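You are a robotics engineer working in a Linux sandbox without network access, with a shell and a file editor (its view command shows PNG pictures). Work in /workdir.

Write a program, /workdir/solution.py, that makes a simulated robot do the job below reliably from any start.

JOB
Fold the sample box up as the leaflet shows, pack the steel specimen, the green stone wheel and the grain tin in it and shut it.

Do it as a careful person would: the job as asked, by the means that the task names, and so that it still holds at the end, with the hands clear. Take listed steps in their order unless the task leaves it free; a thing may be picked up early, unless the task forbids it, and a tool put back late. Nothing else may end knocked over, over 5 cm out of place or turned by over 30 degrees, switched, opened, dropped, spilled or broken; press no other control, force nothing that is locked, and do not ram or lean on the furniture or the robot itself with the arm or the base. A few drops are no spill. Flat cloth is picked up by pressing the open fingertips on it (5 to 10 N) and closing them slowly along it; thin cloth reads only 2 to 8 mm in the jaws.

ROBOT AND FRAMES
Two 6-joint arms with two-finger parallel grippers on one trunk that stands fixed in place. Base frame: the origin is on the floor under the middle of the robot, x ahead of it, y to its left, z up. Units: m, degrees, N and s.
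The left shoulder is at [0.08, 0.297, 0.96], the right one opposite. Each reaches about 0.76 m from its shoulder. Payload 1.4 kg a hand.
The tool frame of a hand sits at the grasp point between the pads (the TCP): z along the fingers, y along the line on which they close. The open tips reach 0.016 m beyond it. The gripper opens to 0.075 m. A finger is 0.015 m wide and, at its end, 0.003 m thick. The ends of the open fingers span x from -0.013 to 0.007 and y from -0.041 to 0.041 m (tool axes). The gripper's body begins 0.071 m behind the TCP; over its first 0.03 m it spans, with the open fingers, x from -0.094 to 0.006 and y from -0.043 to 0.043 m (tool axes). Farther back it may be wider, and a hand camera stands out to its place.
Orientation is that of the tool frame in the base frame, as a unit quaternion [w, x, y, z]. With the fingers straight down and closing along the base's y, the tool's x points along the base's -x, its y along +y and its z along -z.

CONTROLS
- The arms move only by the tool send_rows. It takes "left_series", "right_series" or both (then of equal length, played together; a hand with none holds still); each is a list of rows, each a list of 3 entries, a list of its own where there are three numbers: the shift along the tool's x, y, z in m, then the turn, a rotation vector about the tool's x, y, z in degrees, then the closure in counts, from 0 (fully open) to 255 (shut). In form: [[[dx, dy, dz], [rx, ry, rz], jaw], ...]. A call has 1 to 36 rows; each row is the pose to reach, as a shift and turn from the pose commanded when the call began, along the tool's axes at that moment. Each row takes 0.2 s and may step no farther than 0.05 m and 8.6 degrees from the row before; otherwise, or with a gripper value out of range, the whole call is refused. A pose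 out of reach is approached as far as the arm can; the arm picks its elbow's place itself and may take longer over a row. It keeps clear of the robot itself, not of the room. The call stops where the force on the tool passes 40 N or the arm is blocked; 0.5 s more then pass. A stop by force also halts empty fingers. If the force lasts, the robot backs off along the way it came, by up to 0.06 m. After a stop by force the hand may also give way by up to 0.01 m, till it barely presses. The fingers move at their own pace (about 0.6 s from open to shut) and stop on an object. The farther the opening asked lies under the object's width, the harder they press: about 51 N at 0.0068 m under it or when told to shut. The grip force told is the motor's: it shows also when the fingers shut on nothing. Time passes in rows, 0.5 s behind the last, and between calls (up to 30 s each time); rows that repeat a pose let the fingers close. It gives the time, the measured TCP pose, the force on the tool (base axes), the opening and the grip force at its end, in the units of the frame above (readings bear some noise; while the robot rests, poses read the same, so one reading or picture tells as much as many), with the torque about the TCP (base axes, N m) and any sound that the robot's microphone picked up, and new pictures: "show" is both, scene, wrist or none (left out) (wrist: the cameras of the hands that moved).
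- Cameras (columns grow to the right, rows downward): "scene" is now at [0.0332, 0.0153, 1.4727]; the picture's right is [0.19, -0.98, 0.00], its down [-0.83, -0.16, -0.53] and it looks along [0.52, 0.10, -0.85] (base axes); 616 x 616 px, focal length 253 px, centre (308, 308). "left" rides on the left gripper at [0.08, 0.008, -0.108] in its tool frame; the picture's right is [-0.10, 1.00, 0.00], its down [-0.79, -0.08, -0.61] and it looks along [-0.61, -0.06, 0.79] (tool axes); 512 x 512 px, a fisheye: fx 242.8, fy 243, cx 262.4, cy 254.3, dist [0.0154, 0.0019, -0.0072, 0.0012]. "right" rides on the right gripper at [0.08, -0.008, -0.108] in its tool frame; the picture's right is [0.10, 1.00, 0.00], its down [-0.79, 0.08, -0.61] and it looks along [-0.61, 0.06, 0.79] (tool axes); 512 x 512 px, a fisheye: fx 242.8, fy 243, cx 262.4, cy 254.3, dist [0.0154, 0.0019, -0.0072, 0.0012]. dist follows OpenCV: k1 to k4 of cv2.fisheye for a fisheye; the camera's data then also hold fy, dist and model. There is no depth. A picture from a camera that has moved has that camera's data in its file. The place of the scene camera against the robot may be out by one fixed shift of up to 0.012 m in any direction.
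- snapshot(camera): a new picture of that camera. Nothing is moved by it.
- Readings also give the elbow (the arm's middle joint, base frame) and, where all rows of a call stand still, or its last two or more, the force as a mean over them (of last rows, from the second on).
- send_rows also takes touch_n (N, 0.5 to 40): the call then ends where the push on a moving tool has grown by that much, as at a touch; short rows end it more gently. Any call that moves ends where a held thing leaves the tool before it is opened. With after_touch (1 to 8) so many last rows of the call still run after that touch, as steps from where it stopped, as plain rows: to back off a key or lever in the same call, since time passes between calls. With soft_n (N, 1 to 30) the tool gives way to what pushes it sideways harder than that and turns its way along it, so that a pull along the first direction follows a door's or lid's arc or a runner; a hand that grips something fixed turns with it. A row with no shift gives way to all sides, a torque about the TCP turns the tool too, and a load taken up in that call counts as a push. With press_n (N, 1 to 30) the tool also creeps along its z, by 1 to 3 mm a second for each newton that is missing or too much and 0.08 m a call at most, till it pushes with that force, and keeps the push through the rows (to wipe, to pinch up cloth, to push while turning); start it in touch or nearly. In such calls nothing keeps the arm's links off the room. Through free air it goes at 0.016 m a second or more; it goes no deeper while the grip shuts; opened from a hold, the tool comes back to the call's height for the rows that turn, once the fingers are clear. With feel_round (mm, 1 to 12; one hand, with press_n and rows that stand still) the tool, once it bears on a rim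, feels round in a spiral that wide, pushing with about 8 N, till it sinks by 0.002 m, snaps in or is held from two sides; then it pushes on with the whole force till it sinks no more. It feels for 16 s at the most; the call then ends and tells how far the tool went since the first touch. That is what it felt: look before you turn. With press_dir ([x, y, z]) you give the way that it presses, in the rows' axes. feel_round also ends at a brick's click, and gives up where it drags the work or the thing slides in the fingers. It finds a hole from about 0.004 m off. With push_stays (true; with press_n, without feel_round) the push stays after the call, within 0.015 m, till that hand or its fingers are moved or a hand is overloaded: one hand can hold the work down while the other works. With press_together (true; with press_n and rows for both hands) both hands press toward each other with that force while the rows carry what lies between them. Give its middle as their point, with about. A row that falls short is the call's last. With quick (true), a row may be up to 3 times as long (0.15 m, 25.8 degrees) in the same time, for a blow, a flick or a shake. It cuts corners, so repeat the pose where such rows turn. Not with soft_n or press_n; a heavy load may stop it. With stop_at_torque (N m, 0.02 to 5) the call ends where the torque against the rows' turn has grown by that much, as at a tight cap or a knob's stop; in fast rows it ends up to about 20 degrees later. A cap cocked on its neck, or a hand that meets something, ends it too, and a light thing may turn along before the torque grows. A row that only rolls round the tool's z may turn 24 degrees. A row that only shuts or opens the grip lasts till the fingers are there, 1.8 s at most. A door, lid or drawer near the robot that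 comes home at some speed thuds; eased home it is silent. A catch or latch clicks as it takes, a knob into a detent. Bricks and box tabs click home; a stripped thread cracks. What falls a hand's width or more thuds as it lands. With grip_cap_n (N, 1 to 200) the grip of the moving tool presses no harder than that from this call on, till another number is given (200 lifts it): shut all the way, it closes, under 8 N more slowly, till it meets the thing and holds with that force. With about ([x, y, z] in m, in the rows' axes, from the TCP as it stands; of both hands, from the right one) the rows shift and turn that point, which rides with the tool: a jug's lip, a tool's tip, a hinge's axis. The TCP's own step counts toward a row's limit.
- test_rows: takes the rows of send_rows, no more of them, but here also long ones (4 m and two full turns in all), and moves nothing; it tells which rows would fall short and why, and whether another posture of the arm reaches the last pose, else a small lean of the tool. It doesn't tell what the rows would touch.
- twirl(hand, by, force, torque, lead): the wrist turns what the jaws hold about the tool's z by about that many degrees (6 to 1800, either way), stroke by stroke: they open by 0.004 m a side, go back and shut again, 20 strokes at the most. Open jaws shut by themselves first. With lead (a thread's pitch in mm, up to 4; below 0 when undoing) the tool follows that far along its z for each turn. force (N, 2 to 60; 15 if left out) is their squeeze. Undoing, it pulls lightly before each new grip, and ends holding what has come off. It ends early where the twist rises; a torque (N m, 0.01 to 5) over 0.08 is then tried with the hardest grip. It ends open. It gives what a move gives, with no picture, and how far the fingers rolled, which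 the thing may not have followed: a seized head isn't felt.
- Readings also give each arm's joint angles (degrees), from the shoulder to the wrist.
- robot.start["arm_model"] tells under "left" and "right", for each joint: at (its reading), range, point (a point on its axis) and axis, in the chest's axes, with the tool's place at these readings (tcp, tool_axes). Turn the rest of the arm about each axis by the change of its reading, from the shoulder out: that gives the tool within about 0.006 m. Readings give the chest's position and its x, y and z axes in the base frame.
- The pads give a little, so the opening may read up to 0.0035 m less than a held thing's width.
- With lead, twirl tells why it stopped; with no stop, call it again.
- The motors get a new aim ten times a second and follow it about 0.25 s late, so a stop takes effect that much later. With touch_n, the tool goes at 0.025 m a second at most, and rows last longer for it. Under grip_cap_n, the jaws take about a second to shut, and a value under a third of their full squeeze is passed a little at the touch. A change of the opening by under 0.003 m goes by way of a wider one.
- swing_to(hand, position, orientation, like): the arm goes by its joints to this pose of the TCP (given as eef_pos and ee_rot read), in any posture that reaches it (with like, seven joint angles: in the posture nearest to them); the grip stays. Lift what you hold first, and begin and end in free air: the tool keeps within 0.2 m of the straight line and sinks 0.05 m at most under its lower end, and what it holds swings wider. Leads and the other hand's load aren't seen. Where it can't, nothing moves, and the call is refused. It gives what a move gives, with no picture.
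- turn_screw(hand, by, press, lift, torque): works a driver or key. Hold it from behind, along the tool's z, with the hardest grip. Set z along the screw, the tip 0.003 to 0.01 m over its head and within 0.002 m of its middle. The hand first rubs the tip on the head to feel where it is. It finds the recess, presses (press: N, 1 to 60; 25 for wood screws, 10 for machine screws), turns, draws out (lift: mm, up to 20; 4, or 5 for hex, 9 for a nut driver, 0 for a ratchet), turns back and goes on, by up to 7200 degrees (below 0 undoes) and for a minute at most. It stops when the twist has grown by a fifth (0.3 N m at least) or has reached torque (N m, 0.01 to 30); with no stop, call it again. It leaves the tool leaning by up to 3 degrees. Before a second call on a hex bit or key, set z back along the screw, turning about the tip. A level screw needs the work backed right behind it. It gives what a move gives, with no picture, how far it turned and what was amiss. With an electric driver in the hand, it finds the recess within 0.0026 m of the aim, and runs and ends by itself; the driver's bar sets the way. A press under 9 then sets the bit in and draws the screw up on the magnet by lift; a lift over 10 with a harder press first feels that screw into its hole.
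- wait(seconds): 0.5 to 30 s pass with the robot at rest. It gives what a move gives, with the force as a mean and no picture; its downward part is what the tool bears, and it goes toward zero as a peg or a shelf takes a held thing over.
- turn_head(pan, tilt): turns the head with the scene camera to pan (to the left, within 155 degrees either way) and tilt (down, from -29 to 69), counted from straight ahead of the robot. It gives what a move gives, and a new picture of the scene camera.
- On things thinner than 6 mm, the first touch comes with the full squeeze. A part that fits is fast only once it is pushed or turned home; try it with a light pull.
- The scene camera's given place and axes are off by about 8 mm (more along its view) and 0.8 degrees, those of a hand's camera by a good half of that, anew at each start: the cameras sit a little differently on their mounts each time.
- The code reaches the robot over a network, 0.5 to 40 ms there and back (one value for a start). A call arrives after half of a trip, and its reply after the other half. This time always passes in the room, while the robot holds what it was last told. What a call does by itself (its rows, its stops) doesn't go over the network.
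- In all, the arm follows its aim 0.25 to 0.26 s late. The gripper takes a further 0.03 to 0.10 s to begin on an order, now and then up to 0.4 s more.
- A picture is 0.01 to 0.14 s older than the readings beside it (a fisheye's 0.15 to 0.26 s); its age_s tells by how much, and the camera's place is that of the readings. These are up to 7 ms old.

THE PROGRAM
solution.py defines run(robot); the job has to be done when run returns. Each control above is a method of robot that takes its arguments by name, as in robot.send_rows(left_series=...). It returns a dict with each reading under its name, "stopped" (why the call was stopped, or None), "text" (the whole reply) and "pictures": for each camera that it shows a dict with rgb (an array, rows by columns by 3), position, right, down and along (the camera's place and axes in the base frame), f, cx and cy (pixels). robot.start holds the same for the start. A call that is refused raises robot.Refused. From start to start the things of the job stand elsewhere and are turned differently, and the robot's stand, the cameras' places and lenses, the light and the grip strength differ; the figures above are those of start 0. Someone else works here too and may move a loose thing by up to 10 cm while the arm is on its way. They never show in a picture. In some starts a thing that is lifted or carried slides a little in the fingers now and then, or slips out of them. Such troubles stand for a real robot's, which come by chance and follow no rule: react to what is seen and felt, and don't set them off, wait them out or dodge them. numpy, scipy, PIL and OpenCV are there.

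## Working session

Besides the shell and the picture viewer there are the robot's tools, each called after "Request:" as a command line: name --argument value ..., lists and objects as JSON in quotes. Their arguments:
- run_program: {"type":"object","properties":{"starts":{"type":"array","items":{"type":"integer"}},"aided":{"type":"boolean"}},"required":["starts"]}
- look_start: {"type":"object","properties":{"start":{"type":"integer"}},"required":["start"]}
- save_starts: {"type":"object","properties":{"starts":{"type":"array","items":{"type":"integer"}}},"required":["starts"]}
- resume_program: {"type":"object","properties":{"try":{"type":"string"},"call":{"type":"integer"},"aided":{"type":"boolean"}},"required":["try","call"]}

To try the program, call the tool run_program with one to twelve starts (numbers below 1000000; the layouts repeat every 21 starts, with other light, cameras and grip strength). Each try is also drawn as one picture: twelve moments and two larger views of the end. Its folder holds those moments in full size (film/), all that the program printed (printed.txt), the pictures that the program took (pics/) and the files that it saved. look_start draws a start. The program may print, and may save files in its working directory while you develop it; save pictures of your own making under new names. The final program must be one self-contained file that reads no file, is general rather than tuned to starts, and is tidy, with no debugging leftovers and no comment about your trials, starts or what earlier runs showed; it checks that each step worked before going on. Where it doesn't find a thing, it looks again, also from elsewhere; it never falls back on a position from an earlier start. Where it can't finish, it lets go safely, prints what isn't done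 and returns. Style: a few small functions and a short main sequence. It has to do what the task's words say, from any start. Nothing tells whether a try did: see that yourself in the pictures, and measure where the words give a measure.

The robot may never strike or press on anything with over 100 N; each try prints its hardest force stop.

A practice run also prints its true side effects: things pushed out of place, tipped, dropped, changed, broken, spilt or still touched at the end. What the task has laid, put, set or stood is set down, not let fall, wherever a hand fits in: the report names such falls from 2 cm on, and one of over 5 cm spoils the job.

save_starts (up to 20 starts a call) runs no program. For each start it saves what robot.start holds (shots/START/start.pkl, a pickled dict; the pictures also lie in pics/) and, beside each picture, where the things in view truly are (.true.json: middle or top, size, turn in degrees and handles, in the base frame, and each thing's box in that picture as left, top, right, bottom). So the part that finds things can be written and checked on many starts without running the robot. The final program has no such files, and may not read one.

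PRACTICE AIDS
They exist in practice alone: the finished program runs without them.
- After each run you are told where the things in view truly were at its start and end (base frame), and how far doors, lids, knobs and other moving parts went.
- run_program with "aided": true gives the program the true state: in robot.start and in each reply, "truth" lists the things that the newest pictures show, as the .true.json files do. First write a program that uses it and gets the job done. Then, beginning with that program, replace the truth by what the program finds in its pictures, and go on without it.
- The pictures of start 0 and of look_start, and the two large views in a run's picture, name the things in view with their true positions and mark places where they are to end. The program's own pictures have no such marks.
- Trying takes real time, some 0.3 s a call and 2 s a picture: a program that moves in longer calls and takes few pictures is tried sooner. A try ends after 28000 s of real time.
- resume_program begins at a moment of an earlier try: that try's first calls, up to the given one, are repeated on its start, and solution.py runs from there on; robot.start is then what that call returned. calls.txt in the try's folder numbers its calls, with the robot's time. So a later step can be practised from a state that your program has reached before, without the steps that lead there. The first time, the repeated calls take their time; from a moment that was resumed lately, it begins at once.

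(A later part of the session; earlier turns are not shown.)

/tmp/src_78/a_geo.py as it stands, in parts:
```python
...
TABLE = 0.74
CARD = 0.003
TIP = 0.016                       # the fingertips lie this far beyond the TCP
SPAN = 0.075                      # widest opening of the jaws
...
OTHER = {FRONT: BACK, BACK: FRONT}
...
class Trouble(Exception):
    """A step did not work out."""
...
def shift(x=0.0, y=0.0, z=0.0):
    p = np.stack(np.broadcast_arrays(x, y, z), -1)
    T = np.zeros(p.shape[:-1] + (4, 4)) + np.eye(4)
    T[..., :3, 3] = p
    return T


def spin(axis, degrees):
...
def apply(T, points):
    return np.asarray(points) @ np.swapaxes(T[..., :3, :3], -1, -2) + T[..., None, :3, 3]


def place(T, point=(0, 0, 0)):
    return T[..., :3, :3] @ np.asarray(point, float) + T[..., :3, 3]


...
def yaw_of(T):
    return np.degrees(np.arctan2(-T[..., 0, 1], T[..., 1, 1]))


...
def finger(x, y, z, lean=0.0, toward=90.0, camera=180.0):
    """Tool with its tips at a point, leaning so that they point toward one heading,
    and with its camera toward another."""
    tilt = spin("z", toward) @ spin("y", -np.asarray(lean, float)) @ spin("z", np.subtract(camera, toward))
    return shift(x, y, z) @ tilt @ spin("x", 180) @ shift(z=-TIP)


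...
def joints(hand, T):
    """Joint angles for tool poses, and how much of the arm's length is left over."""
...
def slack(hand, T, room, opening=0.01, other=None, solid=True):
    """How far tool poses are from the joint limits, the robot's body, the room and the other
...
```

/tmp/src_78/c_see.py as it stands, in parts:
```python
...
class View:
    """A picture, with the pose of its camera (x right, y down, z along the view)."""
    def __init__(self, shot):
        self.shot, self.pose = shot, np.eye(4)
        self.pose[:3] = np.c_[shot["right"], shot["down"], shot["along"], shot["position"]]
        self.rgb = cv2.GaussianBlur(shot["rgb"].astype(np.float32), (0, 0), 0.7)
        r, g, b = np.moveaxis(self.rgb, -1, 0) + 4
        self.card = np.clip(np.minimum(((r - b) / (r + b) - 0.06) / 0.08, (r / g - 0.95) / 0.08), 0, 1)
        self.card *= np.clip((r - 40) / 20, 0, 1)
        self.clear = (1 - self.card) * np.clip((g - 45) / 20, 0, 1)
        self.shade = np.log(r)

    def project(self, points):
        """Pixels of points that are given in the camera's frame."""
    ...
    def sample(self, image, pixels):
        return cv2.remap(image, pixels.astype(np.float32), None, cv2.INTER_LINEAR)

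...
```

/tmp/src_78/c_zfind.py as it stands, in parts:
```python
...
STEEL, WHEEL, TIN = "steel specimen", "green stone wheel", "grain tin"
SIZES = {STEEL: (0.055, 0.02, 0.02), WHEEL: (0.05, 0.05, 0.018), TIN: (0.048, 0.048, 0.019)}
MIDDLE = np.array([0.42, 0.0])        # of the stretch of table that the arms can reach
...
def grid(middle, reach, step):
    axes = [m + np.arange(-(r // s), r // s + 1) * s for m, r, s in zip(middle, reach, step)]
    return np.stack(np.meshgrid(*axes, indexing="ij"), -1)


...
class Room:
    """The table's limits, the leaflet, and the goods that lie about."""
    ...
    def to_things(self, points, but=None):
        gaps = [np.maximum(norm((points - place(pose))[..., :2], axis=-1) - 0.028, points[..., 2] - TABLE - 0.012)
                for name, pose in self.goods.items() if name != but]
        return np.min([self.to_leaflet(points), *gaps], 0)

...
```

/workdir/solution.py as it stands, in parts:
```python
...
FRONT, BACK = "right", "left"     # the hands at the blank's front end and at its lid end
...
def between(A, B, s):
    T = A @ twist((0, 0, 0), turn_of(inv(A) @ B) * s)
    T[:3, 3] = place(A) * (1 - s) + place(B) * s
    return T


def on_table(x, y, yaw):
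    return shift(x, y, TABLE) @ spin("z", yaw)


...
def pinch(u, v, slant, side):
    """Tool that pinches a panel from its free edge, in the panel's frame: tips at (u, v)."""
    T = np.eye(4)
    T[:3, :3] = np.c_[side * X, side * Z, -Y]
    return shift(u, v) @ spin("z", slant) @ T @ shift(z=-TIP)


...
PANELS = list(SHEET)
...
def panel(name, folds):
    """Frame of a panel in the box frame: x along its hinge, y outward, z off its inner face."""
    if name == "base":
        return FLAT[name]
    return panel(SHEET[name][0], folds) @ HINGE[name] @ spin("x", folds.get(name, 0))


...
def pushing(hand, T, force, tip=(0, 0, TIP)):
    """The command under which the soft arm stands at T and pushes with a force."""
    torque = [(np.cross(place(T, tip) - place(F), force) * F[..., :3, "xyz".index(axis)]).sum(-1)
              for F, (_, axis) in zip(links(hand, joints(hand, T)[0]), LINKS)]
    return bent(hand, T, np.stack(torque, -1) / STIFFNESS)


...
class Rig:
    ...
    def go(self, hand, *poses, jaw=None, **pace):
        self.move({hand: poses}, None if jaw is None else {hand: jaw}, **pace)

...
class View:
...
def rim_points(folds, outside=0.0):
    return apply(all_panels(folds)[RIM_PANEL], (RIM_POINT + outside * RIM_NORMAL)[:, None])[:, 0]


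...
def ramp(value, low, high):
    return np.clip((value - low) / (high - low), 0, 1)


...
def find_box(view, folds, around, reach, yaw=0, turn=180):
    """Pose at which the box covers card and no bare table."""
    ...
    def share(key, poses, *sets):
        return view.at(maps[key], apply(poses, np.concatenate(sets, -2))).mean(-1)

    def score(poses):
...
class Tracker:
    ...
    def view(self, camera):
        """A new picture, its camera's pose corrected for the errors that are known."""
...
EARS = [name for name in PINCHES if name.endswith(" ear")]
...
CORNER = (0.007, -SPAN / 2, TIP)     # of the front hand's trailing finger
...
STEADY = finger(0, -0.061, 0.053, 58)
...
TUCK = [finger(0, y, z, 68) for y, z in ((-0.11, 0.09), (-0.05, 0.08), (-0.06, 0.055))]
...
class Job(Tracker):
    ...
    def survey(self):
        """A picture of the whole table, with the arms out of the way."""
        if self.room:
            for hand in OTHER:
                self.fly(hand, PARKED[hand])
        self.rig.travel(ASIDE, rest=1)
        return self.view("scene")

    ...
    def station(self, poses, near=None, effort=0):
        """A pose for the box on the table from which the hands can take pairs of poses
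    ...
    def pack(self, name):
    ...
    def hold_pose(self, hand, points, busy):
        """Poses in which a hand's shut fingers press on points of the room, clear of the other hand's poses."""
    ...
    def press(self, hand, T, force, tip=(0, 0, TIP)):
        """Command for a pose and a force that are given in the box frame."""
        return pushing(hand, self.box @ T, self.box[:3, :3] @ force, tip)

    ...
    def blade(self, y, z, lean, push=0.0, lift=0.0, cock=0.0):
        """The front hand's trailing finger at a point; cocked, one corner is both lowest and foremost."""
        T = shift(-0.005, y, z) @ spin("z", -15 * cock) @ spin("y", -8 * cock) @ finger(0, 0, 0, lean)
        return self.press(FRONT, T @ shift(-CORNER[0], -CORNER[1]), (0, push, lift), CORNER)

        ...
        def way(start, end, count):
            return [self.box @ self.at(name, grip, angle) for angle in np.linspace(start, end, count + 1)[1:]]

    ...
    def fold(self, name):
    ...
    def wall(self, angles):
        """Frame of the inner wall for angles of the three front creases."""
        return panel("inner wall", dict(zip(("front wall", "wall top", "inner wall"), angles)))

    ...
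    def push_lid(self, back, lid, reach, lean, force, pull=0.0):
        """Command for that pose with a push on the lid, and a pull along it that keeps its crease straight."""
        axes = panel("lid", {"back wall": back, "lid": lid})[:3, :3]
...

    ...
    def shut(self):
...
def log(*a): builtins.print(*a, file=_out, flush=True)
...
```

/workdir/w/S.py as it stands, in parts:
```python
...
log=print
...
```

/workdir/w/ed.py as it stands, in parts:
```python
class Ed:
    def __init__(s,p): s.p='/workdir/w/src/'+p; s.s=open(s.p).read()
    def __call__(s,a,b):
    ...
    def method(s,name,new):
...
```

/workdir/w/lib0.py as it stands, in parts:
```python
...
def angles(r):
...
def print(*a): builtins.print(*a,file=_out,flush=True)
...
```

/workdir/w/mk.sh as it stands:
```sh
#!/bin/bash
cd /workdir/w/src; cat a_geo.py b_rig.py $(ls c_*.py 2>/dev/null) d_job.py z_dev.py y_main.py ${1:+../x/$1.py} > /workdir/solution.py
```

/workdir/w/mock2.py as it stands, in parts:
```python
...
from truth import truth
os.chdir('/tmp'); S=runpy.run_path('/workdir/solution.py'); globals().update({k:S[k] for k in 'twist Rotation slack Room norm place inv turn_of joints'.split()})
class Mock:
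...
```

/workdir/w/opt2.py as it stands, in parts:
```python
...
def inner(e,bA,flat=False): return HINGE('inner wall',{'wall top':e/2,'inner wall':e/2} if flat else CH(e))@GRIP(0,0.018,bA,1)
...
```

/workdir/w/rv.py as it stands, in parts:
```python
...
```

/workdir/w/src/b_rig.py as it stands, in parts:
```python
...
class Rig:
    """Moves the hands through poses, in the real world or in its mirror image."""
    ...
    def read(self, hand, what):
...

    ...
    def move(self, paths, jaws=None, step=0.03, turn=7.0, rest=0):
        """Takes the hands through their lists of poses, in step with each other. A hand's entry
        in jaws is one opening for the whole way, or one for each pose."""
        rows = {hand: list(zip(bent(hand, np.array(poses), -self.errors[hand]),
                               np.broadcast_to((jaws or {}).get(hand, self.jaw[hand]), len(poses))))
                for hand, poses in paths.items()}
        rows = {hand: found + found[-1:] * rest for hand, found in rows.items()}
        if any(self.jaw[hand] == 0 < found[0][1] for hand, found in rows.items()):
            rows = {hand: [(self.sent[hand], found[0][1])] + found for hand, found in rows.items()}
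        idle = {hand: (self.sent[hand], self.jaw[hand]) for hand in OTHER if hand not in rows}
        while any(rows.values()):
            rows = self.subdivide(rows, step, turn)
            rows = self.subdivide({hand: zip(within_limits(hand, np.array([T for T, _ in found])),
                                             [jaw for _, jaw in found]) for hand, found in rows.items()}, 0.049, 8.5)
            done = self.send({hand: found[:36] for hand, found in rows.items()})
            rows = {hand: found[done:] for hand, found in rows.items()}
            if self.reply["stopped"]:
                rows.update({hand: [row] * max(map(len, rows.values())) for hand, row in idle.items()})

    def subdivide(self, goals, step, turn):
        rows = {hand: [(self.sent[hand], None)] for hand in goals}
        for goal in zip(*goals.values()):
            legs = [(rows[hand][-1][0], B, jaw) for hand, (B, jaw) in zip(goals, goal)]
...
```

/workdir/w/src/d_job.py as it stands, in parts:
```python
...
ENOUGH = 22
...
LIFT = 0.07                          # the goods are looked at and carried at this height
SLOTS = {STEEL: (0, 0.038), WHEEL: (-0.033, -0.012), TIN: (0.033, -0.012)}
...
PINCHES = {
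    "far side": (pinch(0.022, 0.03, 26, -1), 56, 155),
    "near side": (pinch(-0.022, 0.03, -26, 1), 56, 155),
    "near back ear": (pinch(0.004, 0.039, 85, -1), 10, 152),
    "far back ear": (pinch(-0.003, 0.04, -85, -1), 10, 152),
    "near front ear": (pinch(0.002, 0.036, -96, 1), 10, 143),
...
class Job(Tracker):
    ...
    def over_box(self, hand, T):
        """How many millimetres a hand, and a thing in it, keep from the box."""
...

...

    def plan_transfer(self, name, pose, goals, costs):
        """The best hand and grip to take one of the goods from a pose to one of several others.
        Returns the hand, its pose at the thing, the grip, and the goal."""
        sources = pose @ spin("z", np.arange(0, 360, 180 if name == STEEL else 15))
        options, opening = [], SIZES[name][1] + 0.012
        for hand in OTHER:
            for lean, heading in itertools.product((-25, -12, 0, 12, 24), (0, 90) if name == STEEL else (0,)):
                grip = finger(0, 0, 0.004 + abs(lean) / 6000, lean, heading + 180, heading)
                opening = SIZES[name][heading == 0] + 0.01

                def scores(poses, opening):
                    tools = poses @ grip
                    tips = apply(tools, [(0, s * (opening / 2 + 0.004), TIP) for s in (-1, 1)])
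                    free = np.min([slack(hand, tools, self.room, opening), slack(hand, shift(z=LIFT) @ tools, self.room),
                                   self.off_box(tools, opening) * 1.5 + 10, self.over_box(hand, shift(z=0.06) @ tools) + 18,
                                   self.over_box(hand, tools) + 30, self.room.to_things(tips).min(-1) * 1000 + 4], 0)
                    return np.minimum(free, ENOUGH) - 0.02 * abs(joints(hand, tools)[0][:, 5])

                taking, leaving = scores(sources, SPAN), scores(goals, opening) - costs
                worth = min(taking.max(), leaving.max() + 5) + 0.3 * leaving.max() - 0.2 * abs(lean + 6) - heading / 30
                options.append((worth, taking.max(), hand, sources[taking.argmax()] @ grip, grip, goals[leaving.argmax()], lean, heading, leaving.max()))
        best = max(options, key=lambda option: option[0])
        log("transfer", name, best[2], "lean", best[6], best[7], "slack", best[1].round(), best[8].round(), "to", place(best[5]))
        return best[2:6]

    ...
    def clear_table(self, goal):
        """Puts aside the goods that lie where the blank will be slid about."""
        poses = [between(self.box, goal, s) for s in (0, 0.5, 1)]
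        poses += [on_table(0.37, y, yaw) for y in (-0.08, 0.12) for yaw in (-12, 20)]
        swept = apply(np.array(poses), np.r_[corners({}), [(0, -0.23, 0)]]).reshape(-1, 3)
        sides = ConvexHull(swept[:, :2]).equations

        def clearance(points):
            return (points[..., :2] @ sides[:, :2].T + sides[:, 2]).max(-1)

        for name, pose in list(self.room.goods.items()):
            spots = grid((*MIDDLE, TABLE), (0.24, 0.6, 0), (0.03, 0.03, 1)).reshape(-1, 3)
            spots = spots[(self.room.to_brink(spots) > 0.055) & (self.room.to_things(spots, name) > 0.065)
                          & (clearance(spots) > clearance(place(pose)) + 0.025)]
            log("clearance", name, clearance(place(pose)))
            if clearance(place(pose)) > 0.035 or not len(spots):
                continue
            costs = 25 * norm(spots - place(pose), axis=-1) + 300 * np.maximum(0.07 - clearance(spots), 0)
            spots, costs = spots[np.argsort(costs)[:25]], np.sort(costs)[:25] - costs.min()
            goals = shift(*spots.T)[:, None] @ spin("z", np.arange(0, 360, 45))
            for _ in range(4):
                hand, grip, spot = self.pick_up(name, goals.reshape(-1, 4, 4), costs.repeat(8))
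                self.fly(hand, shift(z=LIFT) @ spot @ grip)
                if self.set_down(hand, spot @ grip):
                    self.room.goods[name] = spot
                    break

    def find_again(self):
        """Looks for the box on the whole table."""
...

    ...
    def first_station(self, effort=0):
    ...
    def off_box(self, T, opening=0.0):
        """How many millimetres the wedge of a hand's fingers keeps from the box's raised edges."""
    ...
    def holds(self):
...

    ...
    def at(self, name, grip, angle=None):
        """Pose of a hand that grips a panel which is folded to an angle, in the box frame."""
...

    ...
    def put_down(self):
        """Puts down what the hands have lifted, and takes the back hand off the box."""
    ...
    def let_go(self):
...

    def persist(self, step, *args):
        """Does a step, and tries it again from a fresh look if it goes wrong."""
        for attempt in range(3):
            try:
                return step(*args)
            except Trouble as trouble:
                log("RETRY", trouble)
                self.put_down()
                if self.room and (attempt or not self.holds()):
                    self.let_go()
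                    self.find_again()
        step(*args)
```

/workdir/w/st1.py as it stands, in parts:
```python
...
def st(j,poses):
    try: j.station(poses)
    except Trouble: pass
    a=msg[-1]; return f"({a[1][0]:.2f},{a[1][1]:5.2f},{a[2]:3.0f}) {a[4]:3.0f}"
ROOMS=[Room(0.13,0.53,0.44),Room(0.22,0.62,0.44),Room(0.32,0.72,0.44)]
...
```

View /workdir/runs/080_start17/film.png

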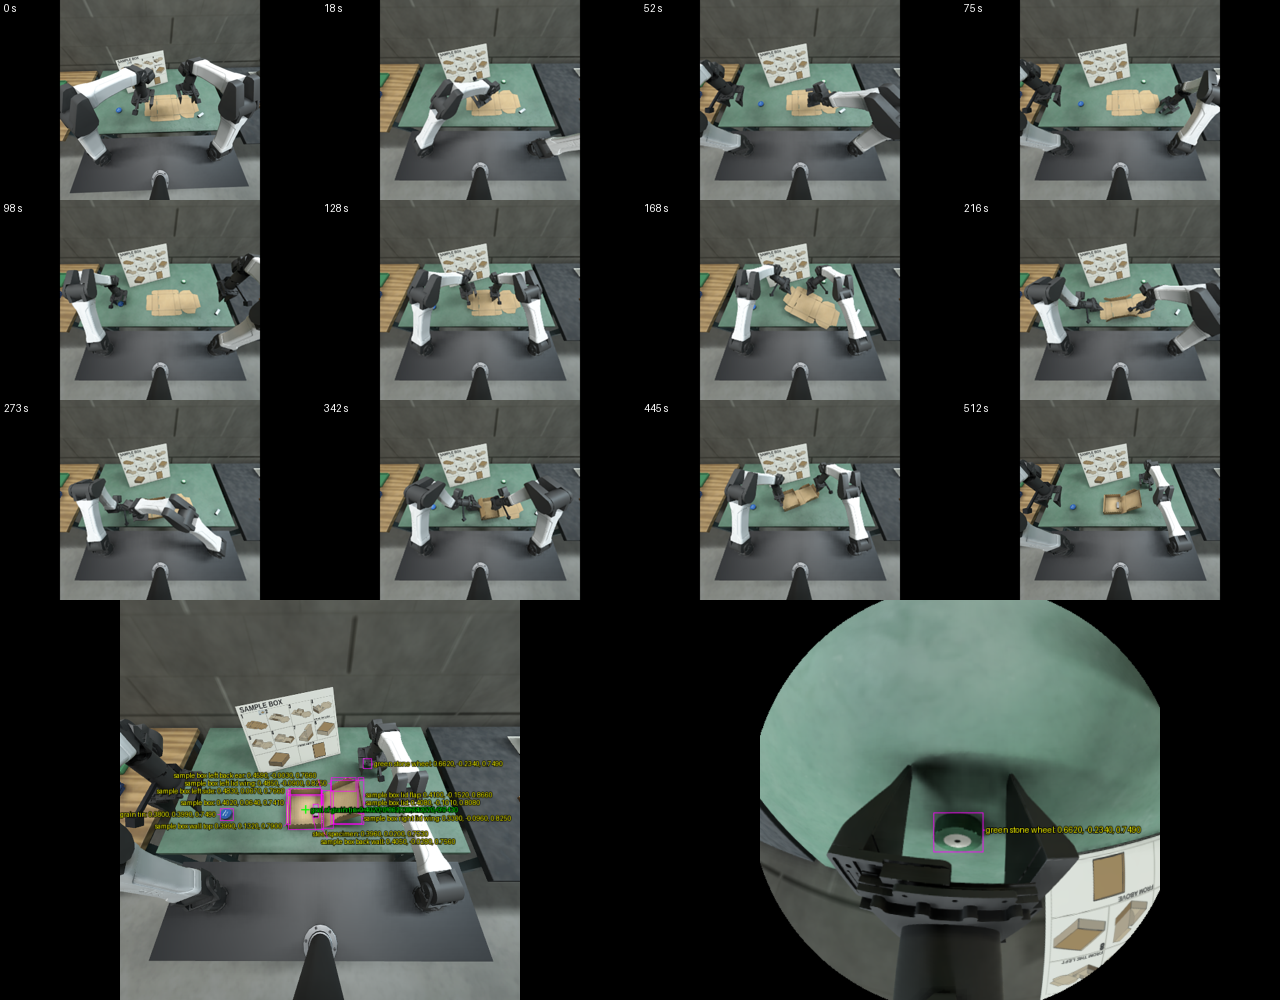

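```bash
cd /workdir/w; cat > cs.py <<'EOF'
from S import *
import random
def stats(path):
    d = pickle.load(open(path,'rb')); rgb = cv2.GaussianBlur(d['shot']['rgb'].astype(np.float32),(0,0),0.7)[::3,::3].reshape(-1,3)+4
    r,g,b = rgb.T
    tab = np.median(rgb[(g>1.1*r)&(g>60)],0); card = np.median(rgb[(r>b*1.08)&(r>0.93*g)&(r>90)],0)
    return d['hand'][0], tab.round(), 'T r/g %.2f b/g %.2f'%(tab[0]/tab[1],tab[2]/tab[1]), card.round(), 'C r/g %.2f b/g %.2f'%(card[0]/card[1],card[2]/card[1]), 'rel %.2f %.2f'%(card[0]/card[1]/(tab[0]/tab[1]), card[2]/card[1]/(tab[2]/tab[1]))
for run in sorted(glob.glob('/workdir/runs/080_*')+glob.glob('/workdir/runs/076_*')):
    fs = sorted(glob.glob(run+'/look_0[0-3]*.pkl'))
    for f in (fs[0], fs[min(6,len(fs)-1)]): print(run[-8:], *stats(f))
EOF
timeout 60 python3 cs.py
cat > pl.py <<'EOF'
from S import *
import sys
def load(p):
    c = pickle.load(open(p,'rb')); job = Job.__new__(Job); job.__dict__.update(c['job']); job.room = Room.__new__(Room); job.room.__dict__.update(c['room']); return job
for p,name in (('080_start35/stage_244.pkl',STEEL),('080_start17/stage_282.pkl',WHEEL)):
    job = load('/workdir/runs/'+p); pose = job.room.goods.pop(name); print(name, place(pose), yaw_of(pose))
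    x,y = SLOTS[name]; goals = job.box @ shift(x,y,CARD) @ spin("z", np.arange(0,360,180 if name==STEEL else 15))
    sources = pose @ spin("z", np.arange(0,360,180 if name==STEEL else 15))
    for hand in OTHER:
        for heading in ((0,90) if name==STEEL else (0,)):
            for lean in (-45,-35,-25,-12,0,12,24,34,42):
                grip = finger(0,0,0.004+abs(lean)/6000,lean,heading+180,heading)
                s0, s1 = slack(hand, sources@grip, job.room, SPAN), slack(hand, shift(z=LIFT)@sources@grip, job.room)
                k = np.minimum(s0,s1).argmax(); T = goals@grip
                leave = np.min([slack(hand,T,job.room), job.off_box(T,0.06 if name!=STEEL or heading else 0.03)*1.5+10, job.over_box(hand,shift(z=0.06)@T)+18, job.over_box(hand,T)+30],0).max()
                if min(s0[k],s1[k])>-12: print(hand, heading, lean, 'take %.0f %.0f leave %.0f'%(s0[k],s1[k],leave), joints(hand, shift(z=LIFT)@sources[k]@grip)[0].round(), 'spare %.0f'%(1000*joints(hand, sources[k]@grip)[1]))
EOF
timeout 60 python3 pl.py; grep -h "^transfer" /workdir/runs/0[78][016]_*/out.txt | awk '{for(i=1;i<=NF;i++) if($i=="slack" && $(i+1)<12) print}' | head
```

```text
6_start0 r [132. 166. 141.] T r/g 0.79 b/g 0.85 [192. 174. 128.] C r/g 1.11 b/g 0.74 rel 1.39 0.87
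6_start0 l [126. 157. 129.] T r/g 0.80 b/g 0.82 [182. 160. 116.] C r/g 1.14 b/g 0.73 rel 1.42 0.88
6_start1 r [126. 147. 127.] T r/g 0.85 b/g 0.87 [191. 172. 130.] C r/g 1.11 b/g 0.76 rel 1.30 0.88
6_start1 l [132. 163. 137.] T r/g 0.81 b/g 0.84 [202. 176. 132.] C r/g 1.15 b/g 0.75 rel 1.41 0.89
_start11 r [151. 183. 162.] T r/g 0.82 b/g 0.88 [230. 209. 161.] C r/g 1.10 b/g 0.77 rel 1.34 0.87
_start11 l [119. 142. 121.] T r/g 0.84 b/g 0.85 [201. 168. 130.] C r/g 1.19 b/g 0.78 rel 1.43 0.91
_start12 r [100. 133. 118.] T r/g 0.75 b/g 0.89 [184. 167. 130.] C r/g 1.10 b/g 0.78 rel 1.46 0.88
_start12 l [115. 141. 124.] T r/g 0.81 b/g 0.88 [206. 180. 138.] C r/g 1.15 b/g 0.77 rel 1.41 0.88
_start13 r [119. 152. 125.] T r/g 0.78 b/g 0.82 [217. 190. 139.] C r/g 1.14 b/g 0.73 rel 1.45 0.89
_start13 l [101. 128. 107.] T r/g 0.78 b/g 0.84 [190. 169. 125.] C r/g 1.13 b/g 0.74 rel 1.44 0.88
_start14 r [123. 161. 139.] T r/g 0.76 b/g 0.86 [212. 194. 149.] C r/g 1.09 b/g 0.77 rel 1.44 0.89
_start14 l [132. 167. 144.] T r/g 0.79 b/g 0.86 [210. 188. 141.] C r/g 1.12 b/g 0.75 rel 1.42 0.87
6_start3 r [110. 143. 127.] T r/g 0.77 b/g 0.89 [210. 185. 147.] C r/g 1.13 b/g 0.79 rel 1.47 0.89
6_start3 l [106. 137. 125.] T r/g 0.78 b/g 0.92 [198. 176. 143.] C r/g 1.12 b/g 0.81 rel 1.44 0.88
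6_start9 r [107. 132. 116.] T r/g 0.81 b/g 0.88 [169. 146. 112.] C r/g 1.15 b/g 0.76 rel 1.42 0.86
6_start9 l [ 92. 120. 104.] T r/g 0.77 b/g 0.87 [151. 135. 101.] C r/g 1.12 b/g 0.75 rel 1.46 0.87
_start15 r [104. 142. 124.] T r/g 0.73 b/g 0.87 [184. 174. 134.] C r/g 1.06 b/g 0.77 rel 1.46 0.88
_start15 l [ 89. 116.  99.] T r/g 0.77 b/g 0.85 [165. 148. 111.] C r/g 1.11 b/g 0.75 rel 1.45 0.88
_start16 r [111. 147. 147.] T r/g 0.76 b/g 1.00 [216. 216. 184.] C r/g 1.00 b/g 0.85 rel 1.32 0.85
_start16 r [ 87. 124. 121.] T r/g 0.70 b/g 0.97 [155. 155. 130.] C r/g 1.00 b/g 0.84 rel 1.43 0.86
_start17 r [115. 156. 141.] T r/g 0.74 b/g 0.91 [203. 192. 153.] C r/g 1.06 b/g 0.80 rel 1.43 0.88
_start17 l [123. 157. 139.] T r/g 0.78 b/g 0.89 [196. 173. 136.] C r/g 1.13 b/g 0.78 rel 1.44 0.88
_start18 r [143. 180. 161.] T r/g 0.79 b/g 0.89 [245. 215. 167.] C r/g 1.14 b/g 0.78 rel 1.43 0.87
_start18 l [132. 167. 146.] T r/g 0.79 b/g 0.87 [214. 187. 144.] C r/g 1.14 b/g 0.77 rel 1.45 0.88
_start19 r [136. 168. 154.] T r/g 0.81 b/g 0.92 [231. 204. 166.] C r/g 1.13 b/g 0.81 rel 1.40 0.89
_start19 l [129. 163. 147.] T r/g 0.79 b/g 0.90 [194. 172. 132.] C r/g 1.13 b/g 0.77 rel 1.43 0.86
_start25 r [146. 184. 174.] T r/g 0.79 b/g 0.95 [247. 226. 185.] C r/g 1.09 b/g 0.82 rel 1.38 0.87
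_start25 l [114. 138. 124.] T r/g 0.83 b/g 0.90 [189. 161. 128.] C r/g 1.17 b/g 0.79 rel 1.42 0.88
_start32 r [106. 142. 127.] T r/g 0.75 b/g 0.89 [173. 162. 125.] C r/g 1.07 b/g 0.77 rel 1.43 0.87
_start32 l [ 95. 126. 109.] T r/g 0.75 b/g 0.86 [172. 158. 120.] C r/g 1.09 b/g 0.76 rel 1.45 0.88
_start35 r [115. 156. 140.] T r/g 0.74 b/g 0.90 [194. 179. 141.] C r/g 1.09 b/g 0.79 rel 1.47 0.88
_start35 l [ 80. 107.  93.] T r/g 0.74 b/g 0.87 [138. 124.  95.] C r/g 1.11 b/g 0.77 rel 1.49 0.88
steel specimen [ 0.22 -0.24  0.74] 85.21549806832353
right 0 -45 take 4 20 leave -50 [ 52.  35.  31.  64. -23. -25.] spare 205
right 0 -35 take 3 19 leave -30 [ 50.  25.  37.  57. -19. -30.] spare 236
right 0 -25 take 2 20 leave -11 [ 47.  16.  43.  51. -15. -36.] spare 267
right 0 -12 take 1 21 leave 4 [ 41.   4.  51.  44.  -8. -44.] spare 307
right 0 0 take -0 20 leave 10 [ 33.  -6.  57.  39.   0. -52.] spare 339
right 0 12 take -0 3 leave 18 [ 20. -12.  60.  47. -11. 115.] spare 356
right 0 24 take -3 17 leave 18 [ 10. -19.  65.  38.  23. -74.] spare 380
right 0 34 take -4 13 leave 12 [ -2. -17.  66.  40.  34. -86.] spare 381
right 0 42 take -5 10 leave 9 [-11. -12.  65.  43.  42. -98.] spare 374
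right 90 -45 take 22 14 leave -48 [ 9. 42. 18. 74.  9.  9.] spare 159
right 90 -35 take 30 22 leave -22 [ 9. 33. 25. 66.  8. 12.] spare 192
right 90 -25 take 19 30 leave -2 [11. 23. 33. 58.  6. 14.] spare 227
left 0 24 take 1 21 leave 18 [-72.  61. -43.  50.  -9.  21.] spare 32
left 0 34 take 2 20 leave 12 [-71.  50. -19.  28. -13.  20.] spare 73
left 0 42 take 3 20 leave 9 [-70.  44.  -6.  12. -16.  19.] spare 103
green stone wheel [0.65 0.25 0.74] 1.7856440409393457
left 0 -45 take -2 -2 leave -18 [   9.   62.  -26.   33.  -41. -120.] spare 48
left 0 -35 take -1 -1 leave -23 [   8.   63.  -35.   46.  -32. -119.] spare 36
left 0 -25 take -1 -1 leave -12 [   5.   68.  -49.   59.  -22. -119.] spare 21
left 0 -12 take -4 -11 leave 25 [-12.  79. -76.  81.  10. 122.] spare -2
left 0 24 take 6 -4 leave 17 [ -5.  78. -76.  65.   3.  -7.] spare 6
left 0 34 take 49 40 leave 21 [ -6.  56. -31.  31.   4.  -6.] spare 49
left 0 42 take 45 63 leave 22 [ -1.  51. -19.  19. -18.  21.] spare 71
transfer green stone wheel left lean 24 0 slack -4.0 17.0 to [ 0.363 -0.066  0.743]
transfer steel specimen right lean 0 0 slack -1.0 9.0 to [ 0.394 -0.009  0.743]
```

```bash
cd /workdir/w; cp -r src /tmp/src_80; python3 - <<'EOF'
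import sys; sys.path.insert(0,'/workdir/w')
from ed import Ed
d=Ed('b_rig.py')
d('''        while any(rows.values()):
''','''        for _ in range(20):
''')
d('''                rows.update({hand: [row] * max(map(len, rows.values())) for hand, row in idle.items()})
''','''                rows.update({hand: [row] * max(map(len, rows.values())) for hand, row in idle.items()})
            if not any(rows.values()):
                return
        raise Trouble("a pose is out of reach")
''')
d=Ed('c_see.py')
d('''        r, g, b = np.moveaxis(self.rgb, -1, 0) + 4
''','''        r, g, b = np.moveaxis(self.rgb, -1, 0) + 4
        mat = (g > 1.1 * r) & (g > 60)
        if mat.mean() > 0.02:       # the green table top gives the white balance
            r, b = r * float(0.78 / np.median(r[mat] / g[mat])), b * float(0.87 / np.median(b[mat] / g[mat]))
''')
d('''        return self.sample(image, self.project(apply(inv(self.pose), np.atleast_2d(points))).reshape(-1, points.shape[-2], 2)).reshape(points.shape[:-1]) \\
            if points.ndim > 2 else np.concatenate([self.at(image, points[None, i:i + 30000])[0] for i in range(0, len(points), 30000)])
''','''        if points.ndim == 2:
            return np.concatenate([self.at(image, points[None, i:i + 30000])[0] for i in range(0, len(points), 30000)])
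        pixels = self.project(apply(inv(self.pose), points))
        return self.sample(image, pixels.reshape(-1, points.shape[-2], 2)).reshape(points.shape[:-1])
''')
d=Ed('d_job.py')
d.method('plan_transfer','''    def ease(self, hand, tools, opening):
        """How well a hand can take or leave a thing at some tool poses."""
        tips = apply(tools, [(0, s * (opening / 2 + 0.004), TIP) for s in (-1, 1)])
        free = np.min([slack(hand, tools, self.room, opening), slack(hand, shift(z=LIFT) @ tools, self.room),
                       self.off_box(tools, opening) * 1.5 + 10, self.over_box(hand, shift(z=0.06) @ tools) + 18,
                       self.over_box(hand, tools) + 30, self.room.to_things(tips).min(-1) * 1000 + 4], 0)
        return np.minimum(free, ENOUGH) - 0.02 * abs(joints(hand, tools)[0][:, 5])

    def plan_transfer(self, name, pose, goals, costs):
        """The best hand and grip to take one of the goods from a pose to one of several others.
        Returns the hand, its pose at the thing, the grip, and the goal."""
        sources = pose @ spin("z", np.arange(0, 360, 180 if name == STEEL else 15))
        leans, headings, options = (-33, -25, -12, 0, 12, 24, 33), (0, 90) if name == STEEL else (0,), []
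        for hand, lean, heading in itertools.product(OTHER, leans, headings):
            grip = finger(0, 0, 0.004 + abs(lean) / 6000, lean, heading + 180, heading)
            taking = self.ease(hand, sources @ grip, SPAN)
            leaving = self.ease(hand, goals @ grip, SIZES[name][heading == 0] + 0.01) - costs
            worth = min(taking.max(), leaving.max() + 5) + 0.3 * leaving.max() - 0.2 * abs(lean + 6) - heading / 30
            options.append((worth, hand, sources[taking.argmax()] @ grip, grip, goals[leaving.argmax()]))
        return max(options, key=lambda option: option[0])[1:]
''')
d('''"""Puts aside the goods that lie where the blank will be slid about."""''','''"""Puts aside the goods that lie where the blank will be slid about, or too near the robot to be packed."""''')
d('''            spots = grid((*MIDDLE, TABLE), (0.24, 0.6, 0), (0.03, 0.03, 1)).reshape(-1, 3)
''','''            spots = grid((0.445, 0, TABLE), (0.19, 0.6, 0), (0.03, 0.03, 1)).reshape(-1, 3)
''')
d('''& (clearance(spots) > clearance(place(pose)) + 0.025)]''','''& (clearance(spots) > min(clearance(place(pose)) + 0.025, 0.06))]''')
d('''            if clearance(place(pose)) > 0.035 or not len(spots):''','''            if (clearance(place(pose)) > 0.035 and pose[0, 3] > 0.243) or not len(spots):''')
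d('''            costs = 25 * norm(spots - place(pose), axis=-1) + 300 * np.maximum(0.07 - clearance(spots), 0)
''','''            costs = 25 * norm(spots - place(pose), axis=-1) + 300 * np.maximum(0.07 - clearance(spots), 0)
            costs += 100 * np.maximum(0.31 - spots[:, 0], 0)
''')
d.method('persist','''    def persist(self, step, *args):
        """Does a step, and tries it again from a fresh look if it goes wrong."""
        for attempt in range(5):
            try:
                if attempt:
                    self.put_down()
                if attempt and self.room and (attempt > 1 or not self.holds()):
                    self.let_go()
                    self.find_again()
                return step(*args)
            except Trouble as trouble:
                log("RETRY", trouble)
                if attempt == 4:
                    raise
''')
EOF
cat > fin.py <<'EOF'
import re
src=''.join(open('/workdir/w/src/'+f).read() for f in 'a_geo.py b_rig.py c_see.py c_zfind.py c_ztrack.py d_job.py'.split())
out=[l for l in src.split('\n') if not re.match(r'\s*(log\(|self\.note\(|self\.said_good\(|self\.debug\(|if rivals: log|if stop or short: log|for hand in OTHER: self\.note)',l)]
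s='\n'.join(out).rstrip('\n')+'\n'+open('/workdir/w/main_final.py').read()
s=s.replace('''            except Trouble as trouble:
                if attempt == 4''','''            except Trouble:
                if attempt == 4''')
exec(open('/workdir/w/tidy.py').read())
open('/workdir/solution.py','w').write(s)
EOF
cat > main_final.py <<'EOF'


# ---------------------------------------------------------------- the job

def steps(job):
    """The steps in the leaflet's order: what each is called, and how it is done."""
    def repeatable(step, *args):
        return lambda: job.persist(step, *args)

    folds = [(f"fold the {name}", repeatable(job.fold, name)) for name in PINCHES]
    return [("find the blank", repeatable(job.size_up)),
            ("take hold of the blank", repeatable(job.keep_hold)),
            *folds[:6],
            ("raise the front wall", repeatable(job.raise_front)),
            ("roll the inner wall over", job.roll_over),
            ("seat its tabs", job.seat),
            *folds[6:],
            ("raise the back wall", repeatable(job.raise_back)),
            *((f"pack the {name}", repeatable(job.pack, name)) for name in SIZES),
            ("shut the lid", repeatable(job.shut))]


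def run(robot):
    job = Job(Rig(robot))
    to_do = steps(job)
    try:
        while to_do:
            to_do[0][1]()
            to_do.pop(0)
    except (Trouble, robot.Refused) as trouble:
        print(f"Stopped: {trouble}. Not done:", "; ".join(name for name, _ in to_do))
    try:
        job.let_go()
    except (Trouble, robot.Refused) as trouble:
        print(f"The hands could not be parked: {trouble}")
EOF
echo "" > tidy.py; python3 fin.py; python3 -m pyflakes /workdir/solution.py 2>&1 | head; awk 'length>120 {print FNR": "$0}' /workdir/solution.py; grep -n "tip\b" /workdir/solution.py | grep -v "def \|\"\"\"" ; grep -n ", found = " /workdir/solution.py
./mk.sh; (timeout 100 python3 mock2.py 8 2>&1 | tail -2) ; cat > chk.py <<'EOF'
from rv import *
for p in sorted(glob.glob('/workdir/runs/080_start16/look_0*.pkl'))[:1]+['/workdir/runs/080_start25/look_014.pkl','/workdir/runs/080_start32/look_142.pkl']:
    d=pickle.load(open(p,'rb')); v=View(d['shot']); print(p[-26:], v.card.dtype, v.shade.dtype, (v.card>0.9).mean(), ((v.card>0.1)&(v.card<0.9)).mean())
def load(p):
    c = pickle.load(open(p,'rb')); job = Job.__new__(Job); job.__dict__.update(c['job']); job.room = Room.__new__(Room); job.room.__dict__.update(c['room']); return job
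f=sorted(glob.glob('/workdir/runs/080_start35/stage_*.pkl'))[1]; job=load(f)
class Done(Exception): pass
def pu(name, goals, costs):
    pose=job.room.goods.pop(name); h,t,g,goal=job.plan_transfer(name,pose,goals,costs); print(name,place(pose),h,'z axis',t[:3,2],'to',place(goal),'slack',slack(h,t,job.room,SPAN),slack(h,shift(z=LIFT)@t,job.room)); return h,g,goal
job.pick_up=pu; job.fly=lambda *a:None; job.set_down=lambda *a:True
job.clear_table(job.first_station())
EOF
timeout 100 python3 chk.py
```

```text
python3.13: No module named pyflakes
522:     missed = (view.sample(view.clear, inner[None])[0] > 0.5) | (~on_card & (view.sample(view.card, outer[None])[0] > 0.5))
523:     return state, inv(information[best]), [np.bincount(panels, which, len(PANELS)) for which in (found, missed & ~found)]
573:     maps["dull"] = 1 - np.max([maps["table"] * ramp(contrast, 0.25, 0.12), maps["card"], maps["blue"], maps["green"]], 0)
582:         scores = np.concatenate([score(on_table(*part.T)) for part in np.array_split(guesses, len(guesses) // 2000 + 1)])
607:     half = [((x, width / 2, 0), Y) for x in (-0.021, -0.007, 0.007, 0.021)] + [((length / 2, y, 0), X) for y in (-0.005, 0, 0.005)]
623:             return beside * share("dull", poses, silhouette - 0.0015 * normals) * share("grey", poses, top - 0.005 * normals)
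626:         return share("pale", poses, top - 0.012 * normals, top - 0.016 * normals) * share("green", poses, top - 0.003 * normals, top - 0.007 * normals)
639:         return apply(spin("y", 22), foot + [(0, s * (0.21 - inset), z) for s in (-1, 1) for z in np.arange(0.01, 0.1, 0.02)])
820:         gaps = cKDTree(apply(self.box, rim_points(self.folds))).query(np.concatenate([centres, place(T)[..., None, :]], -2))[0]
1072:         tools = {FRONT: self.hold_pose(FRONT, ends[FRONT], [np.array([finger(*p, 20, 270) for p in ends[BACK]])[:, None]])}
1081:             paths[hand] = [start, pushing(hand, start, down), *(pushing(hand, T, down + along) for T in (start, between(start, end, 0.5), end)),
1109:         lean, toward, camera = (g.ravel() for g in np.meshgrid((0, 10, 20, 30, 38), range(0, 360, 30), range(0, 360, 30)))
1112:                        + [self.off_box(ways) + 12, slack(hand, pushing(hand, ways, -14 * Z), None, solid=False) + 3], (0, 1))
1178:         rig.go(FRONT, *map(raised, np.linspace(angles[-1], last, 4)), blade(edge - 0.015, 0.0016 * last, 12, cock=1), step=0.012)
1196:         hold, = self.hold_pose(BACK, [place(self.box, (0, 0.05, CARD))], self.box @ [finger(0, -0.06, 0.04, 15), finger(0, -0.12, 0.03, 55)])
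1238:         rig.go(BACK, *(pushing(BACK, T, -force * Z) for T, force in zip(way(self.folds[name], utmost, 6), forces)), turn=8)
1293:         goal = self.station([(self.handle, self.at(name, grip, a), a <= 140 or name in EARS) for a in (first, 50, 100, utmost)]
1325:         busy = [self.wall(a) @ grip for a in up[3:]] + [finger(0, y, z) for y, z in ((-0.06, 0.03),)] + [finger(0, y, z, 54) for y, z in ((-0.115, 0.065), (-0.05, 0.06))]
1327:         goal = self.station([(T, hold) for T in busy] + [(self.handle, inv(self.box) @ self.press(BACK, hold, -14 * Z), False)]
1340:             return self.press(FRONT, self.wall(angles) @ grip, force * panel("front wall", {"front wall": angles[0]})[:3, 2])
1483:         rig.go(FRONT, self.box @ shift(z=0.005) @ STEADY, self.box @ shift(y=-0.03, z=0.01) @ STEADY, self.box @ TUCK[0], step=0.02)
1488:         rig.go(FRONT, shift(z=0.003) @ self.on_flap({"flap": rest - 15}, 0), *(self.on_flap({"flap": a}, f) for a, f in ((rest, 0), (85, 2), (105, 4.3))), step=0.012, rest=1)
1489:         rig.move({FRONT: [self.on_flap({"back wall": 88, "lid": 78, "flap": 103}, 4.3)], BACK: [self.push_lid(88, 80, 0.105, 34, 2.5)]}, step=0.008, rest=1)
212:    torque = [(np.cross(place(T, tip) - place(F), force) * F[..., :3, "xyz".index(axis)]).sum(-1)
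1118:        return pushing(hand, self.box @ T, self.box[:3, :3] @ force, tip)
1167:        rig, blade, edge, tip = self.rig, self.blade, -0.171, CORNER
1195:        rig, blade, edge, tip = self.rig, self.blade, -0.171, CORNER
662:        self.leaflet, found = find_leaflet(view, maps)
720:            box, found = find_box(view, self.folds, place(self.box)[:2], (0.12, 0.12), yaw_of(self.box), 32)
844:            self.box, found = find_box(view, self.folds, MIDDLE, (0.22, 0.36))
857:            pose, found = find_good(view, name, MIDDLE, (0.3, 0.65))
946:        pose, found = find_good(view, name, MIDDLE, (0.3, 0.65))
977:            seen, found = find_good(view, name, place(pose)[:2], (0.12, 0.12))
1027:        box, found = find_box(self.survey(), self.folds, MIDDLE, (0.22, 0.4), yaw_of(self.box), 60)
fly right up 0.0 back 0.0 free 30.0
mock time 502 calls 291
s/080_start16/look_008.pkl float32 float32 0.18490982055664062 0.005710601806640625
s/080_start25/look_014.pkl float32 float32 0.08308029174804688 0.08765029907226562
s/080_start32/look_142.pkl float32 float32 0.215545654296875 0.020412445068359375
station [ 0.31 -0.02] 2.0 slack 24.0
clearance steel specimen 0.039035452154188945
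steel specimen [ 0.22 -0.24  0.74] right z axis [-0.54  0.05 -0.84] to [ 0.33 -0.39  0.74] slack 31.618373597336088 23.675742458504104
clearance green stone wheel 0.10140756317088451
clearance grain tin -0.003666449799826166
grain tin [0.35 0.41 0.74] left z axis [-0.18 -0.1  -0.98] to [0.33 0.51 0.74] slack 38.668466785094 26.537629883957138
```

```bash
cd /workdir/w; cat > tidy.py <<'EOF'
def rep(a, b, n=1):
    global s
    assert s.count(a) == n, (s.count(a), a)
    s = s.replace(a, b)
rep('''    missed = (view.sample(view.clear, inner[None])[0] > 0.5) | (~on_card & (view.sample(view.card, outer[None])[0] > 0.5))
    return state, inv(information[best]), [np.bincount(panels, which, len(PANELS)) for which in (found, missed & ~found)]
''','''    missed = view.sample(view.clear, inner[None])[0] > 0.5
    missed |= ~on_card & (view.sample(view.card, outer[None])[0] > 0.5)
    counts = [np.bincount(panels, which, len(PANELS)) for which in (found, missed & ~found)]
    return state, inv(information[best]), counts
''')
rep('''Returns them, their covariance, and the share of each
    panel's edges that was found."""''','''Returns them, their covariance, and how many of each
    panel's edge points were found and missed."""''')
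rep('''    maps["dull"] = 1 - np.max([maps["table"] * ramp(contrast, 0.25, 0.12), maps["card"], maps["blue"], maps["green"]], 0)
''','''    bare = maps["table"] * ramp(contrast, 0.25, 0.12)
    maps["dull"] = 1 - np.max([bare, maps["card"], maps["blue"], maps["green"]], 0)
''')
rep('''        scores = np.concatenate([score(on_table(*part.T)) for part in np.array_split(guesses, len(guesses) // 2000 + 1)])
''','''        parts = np.array_split(guesses, len(guesses) // 2000 + 1)
        scores = np.concatenate([score(on_table(*part.T)) for part in parts])
''')
rep('''0.007, 0.021)] + [((length / 2, y, 0), X)''','''0.007, 0.021)]
    half += [((length / 2, y, 0), X)''')
rep('''            return beside * share("dull", poses, silhouette - 0.0015 * normals) * share("grey", poses, top - 0.005 * normals)
''','''            return (beside * share("dull", poses, silhouette - 0.0015 * normals)
                    * share("grey", poses, top - 0.005 * normals))
''')
rep('''        return share("pale", poses, top - 0.012 * normals, top - 0.016 * normals) * share("green", poses, top - 0.003 * normals, top - 0.007 * normals)
''','''        return (share("pale", poses, top - 0.012 * normals, top - 0.016 * normals)
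                * share("green", poses, top - 0.003 * normals, top - 0.007 * normals))
''')
rep('''        return apply(spin("y", 22), foot + [(0, s * (0.21 - inset), z) for s in (-1, 1) for z in np.arange(0.01, 0.1, 0.02)])
''','''        flanks = [(0, s * (0.21 - inset), z) for s in (-1, 1) for z in np.arange(0.01, 0.1, 0.02)]
        return apply(spin("y", 22), foot + flanks)
''')
rep('''        gaps = cKDTree(apply(self.box, rim_points(self.folds))).query(np.concatenate([centres, place(T)[..., None, :]], -2))[0]
''','''        rim = cKDTree(apply(self.box, rim_points(self.folds)))
        gaps = rim.query(np.concatenate([centres, place(T)[..., None, :]], -2))[0]
''')
rep('''        tools = {FRONT: self.hold_pose(FRONT, ends[FRONT], [np.array([finger(*p, 20, 270) for p in ends[BACK]])[:, None]])}
''','''        roughly = np.array([finger(*point, 20, 270) for point in ends[BACK]])
        tools = {FRONT: self.hold_pose(FRONT, ends[FRONT], [roughly[:, None]])}
''')
rep('''            paths[hand] = [start, pushing(hand, start, down), *(pushing(hand, T, down + along) for T in (start, between(start, end, 0.5), end)),
                           pushing(hand, end, down)]
''','''            sliding = [pushing(hand, T, down + along) for T in (start, between(start, end, 0.5), end)]
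            paths[hand] = [start, pushing(hand, start, down), *sliding, pushing(hand, end, down)]
''')
rep('''(g.ravel() for g in np.meshgrid((0, 10, 20, 30, 38), range(0, 360, 30), range(0, 360, 30)))''','''(g.ravel() for g in np.meshgrid(
            (0, 10, 20, 30, 38), range(0, 360, 30), range(0, 360, 30)))''')
rep('''+ [self.off_box(ways) + 12, slack(hand, pushing(hand, ways, -14 * Z), None, solid=False) + 3], (0, 1))''','''+ [slack(hand, pushing(hand, ways, -14 * Z), None, solid=False) + 3, self.off_box(ways) + 12],
                       (0, 1))''')
rep('''last, 4)), blade(edge - 0.015''','''last, 4)),
               blade(edge - 0.015''')
rep('''        hold, = self.hold_pose(BACK, [place(self.box, (0, 0.05, CARD))], self.box @ [finger(0, -0.06, 0.04, 15), finger(0, -0.12, 0.03, 55)])
''','''        busy = self.box @ [finger(0, -0.06, 0.04, 15), finger(0, -0.12, 0.03, 55)]
        hold, = self.hold_pose(BACK, [place(self.box, (0, 0.05, CARD))], busy)
''')
rep('''        rig.go(BACK, *(pushing(BACK, T, -force * Z) for T, force in zip(way(self.folds[name], utmost, 6), forces)), turn=8)
''','''        over = way(self.folds[name], utmost, 6)
        rig.go(BACK, *(pushing(BACK, T, -force * Z) for T, force in zip(over, forces)), turn=8)
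''')
rep('''        goal = self.station([(self.handle, self.at(name, grip, a), a <= 140 or name in EARS) for a in (first, 50, 100, utmost)]
                            + [(self.handle, T) for T in (above, self.at(name, grip, 85) @ shift(z=-0.04))])
''','''        poses = [(self.handle, self.at(name, grip, a), a <= 140 or name in EARS) for a in (first, 50, 100, utmost)]
        goal = self.station(poses + [(self.handle, T) for T in (above, self.at(name, grip, 85) @ shift(z=-0.04))])
''')
rep('''        busy = [self.wall(a) @ grip for a in up[3:]] + [finger(0, y, z) for y, z in ((-0.06, 0.03),)] + [finger(0, y, z, 54) for y, z in ((-0.115, 0.065), (-0.05, 0.06))]
''','''        busy = [self.wall(up[-1]) @ grip, finger(0, -0.06, 0.03),
                finger(0, -0.115, 0.065, 54), finger(0, -0.05, 0.06, 54)]
''')
rep('''for T in busy] + [(self.handle, inv(self.box)''','''for T in busy]
                            + [(self.handle, inv(self.box)''')
rep('''        def lifted(angles, force):
            return self.press(FRONT, self.wall(angles) @ grip, force * panel("front wall", {"front wall": angles[0]})[:3, 2])
''','''
        def lifted(angles, force):
            inward = panel("front wall", {"front wall": angles[0]})[:3, 2]
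            return self.press(FRONT, self.wall(angles) @ grip, force * inward)

''')
rep('''z=0.01) @ STEADY, self.box @ TUCK[0], step=0.02)''','''z=0.01) @ STEADY,
               self.box @ TUCK[0], step=0.02)''')
rep('''rest - 15}, 0), *(self.on_flap''','''rest - 15}, 0),
               *(self.on_flap''')
rep('''4.3)], BACK: [self.push_lid(88, 80''','''4.3)],
                  BACK: [self.push_lid(88, 80''')
rep('rig, blade, edge, tip = self.rig, self.blade, -0.171, CORNER', 'rig, blade, edge = self.rig, self.blade, EDGE', 2)
rep('''WALL = -0.0682 ''','''EDGE = -0.171                        # the free edge of the flat inner wall
WALL = -0.0682 ''')
rep('finger(0, -0.171 + 0.075, z, 12)','finger(0, EDGE + 0.075, z, 12)')
rep('ENOUGH = 22\n','ENOUGH = 22                          # slack (mm or degrees) beyond which more is of no use\n')
rep('self.leaflet, found = find_leaflet','self.leaflet, _ = find_leaflet')
rep('self.box, found = find_box(view, self.folds, MIDDLE, (0.22, 0.36))','self.box, _ = find_box(view, self.folds, MIDDLE, (0.22, 0.36))')
rep('box, found = find_box(self.survey()','box, _ = find_box(self.survey()')
rep('''        self.latched = False ''','''        self.hold = None          # pose of the back hand while it presses on the base
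        self.latched = False ''')
rep('''    def fold(self, name):
''','''    def fold(self, name):
        """Folds one of the panels that the back hand can pinch."""
''')
rep('''    def pack(self, name):
''','''    def pack(self, name):
        """Sets one of the goods down at its place in the tray."""
''')
rep('''    def shut(self):
''','''    def shut(self):
        """The back hand brings the lid down, while the front hand steadies the tray and then tucks the flap in."""
''')
rep('''    def first_station(self, effort=0):
''','''    def first_station(self, effort=0):
        """A pose for the flat blank at which its inner wall can be lifted."""
''')
rep('''    def let_go(self):
''','''    def let_go(self):
        """Leaves everything lying on the table, and parks the hands."""
''')
rep('''@ inv(self.handle)) @ self.handle
        rig.go(BACK, hold, shift(z=0.08) @ hold)''','''@ inv(self.handle)) @ self.handle
        rig.go(BACK, hold, shift(z=0.08) @ hold)''')
rep('''        return np.min([self.room.to_things''','''        return np.min([self.room.to_things''',0)
rep('''            if np.x''','''''',0)
rep('''class Tracker:''','''# ---------------------------------------------------------------- keeping track

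class Tracker:''')
EOF
python3 fin.py && cd /workdir && awk 'length>120 {print FNR": "$0}' solution.py; python3 - <<'EOF'
import ast,re,builtins,symtable
src=open('/workdir/solution.py').read(); t=ast.parse(src); g={}; exec(compile(src,'s','exec'),g)
def walk(st):
    for sym in st.get_symbols():
        if sym.is_global() and sym.is_referenced() and sym.get_name() not in g and not hasattr(builtins,sym.get_name()): print('undefined',sym.get_name(),st.get_name())
    for c in st.get_children(): walk(c)
walk(symtable.symtable(src,'s','exec'))
names=[n.name for n in ast.walk(t) if isinstance(n,(ast.FunctionDef,ast.ClassDef))]+[k for k in g if k.isupper()]
print('used once:',[n for n in names if len(re.findall(r'\b'+n+r'\b',src))<2])
attrs=set(re.findall(r'self\.(\w+)\(',src)); print('missing methods',[a for a in attrs if a not in names])
for f in ast.walk(t):
    if isinstance(f,ast.FunctionDef):
        st={n.id for n in ast.walk(f) if isinstance(n,ast.Name) and isinstance(n.ctx,ast.Store)}; ld={n.id for n in ast.walk(f) if isinstance(n,ast.Name) and isinstance(n.ctx,ast.Load)}
        if st-ld-{'_'}: print('unused',f.name,st-ld-{'_'})
print(len(src.splitlines()), re.findall(r'open\(|log\(|truth|note\(|pickle|debug',src))
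EOF
cp solution.py /tmp/final_v1.py
```

```text
undefined name top
undefined x top
undefined y top
undefined heading top
undefined parent top
undefined z top
used once: ['run']
missing methods []
1617 ['log(', 'log(']
```

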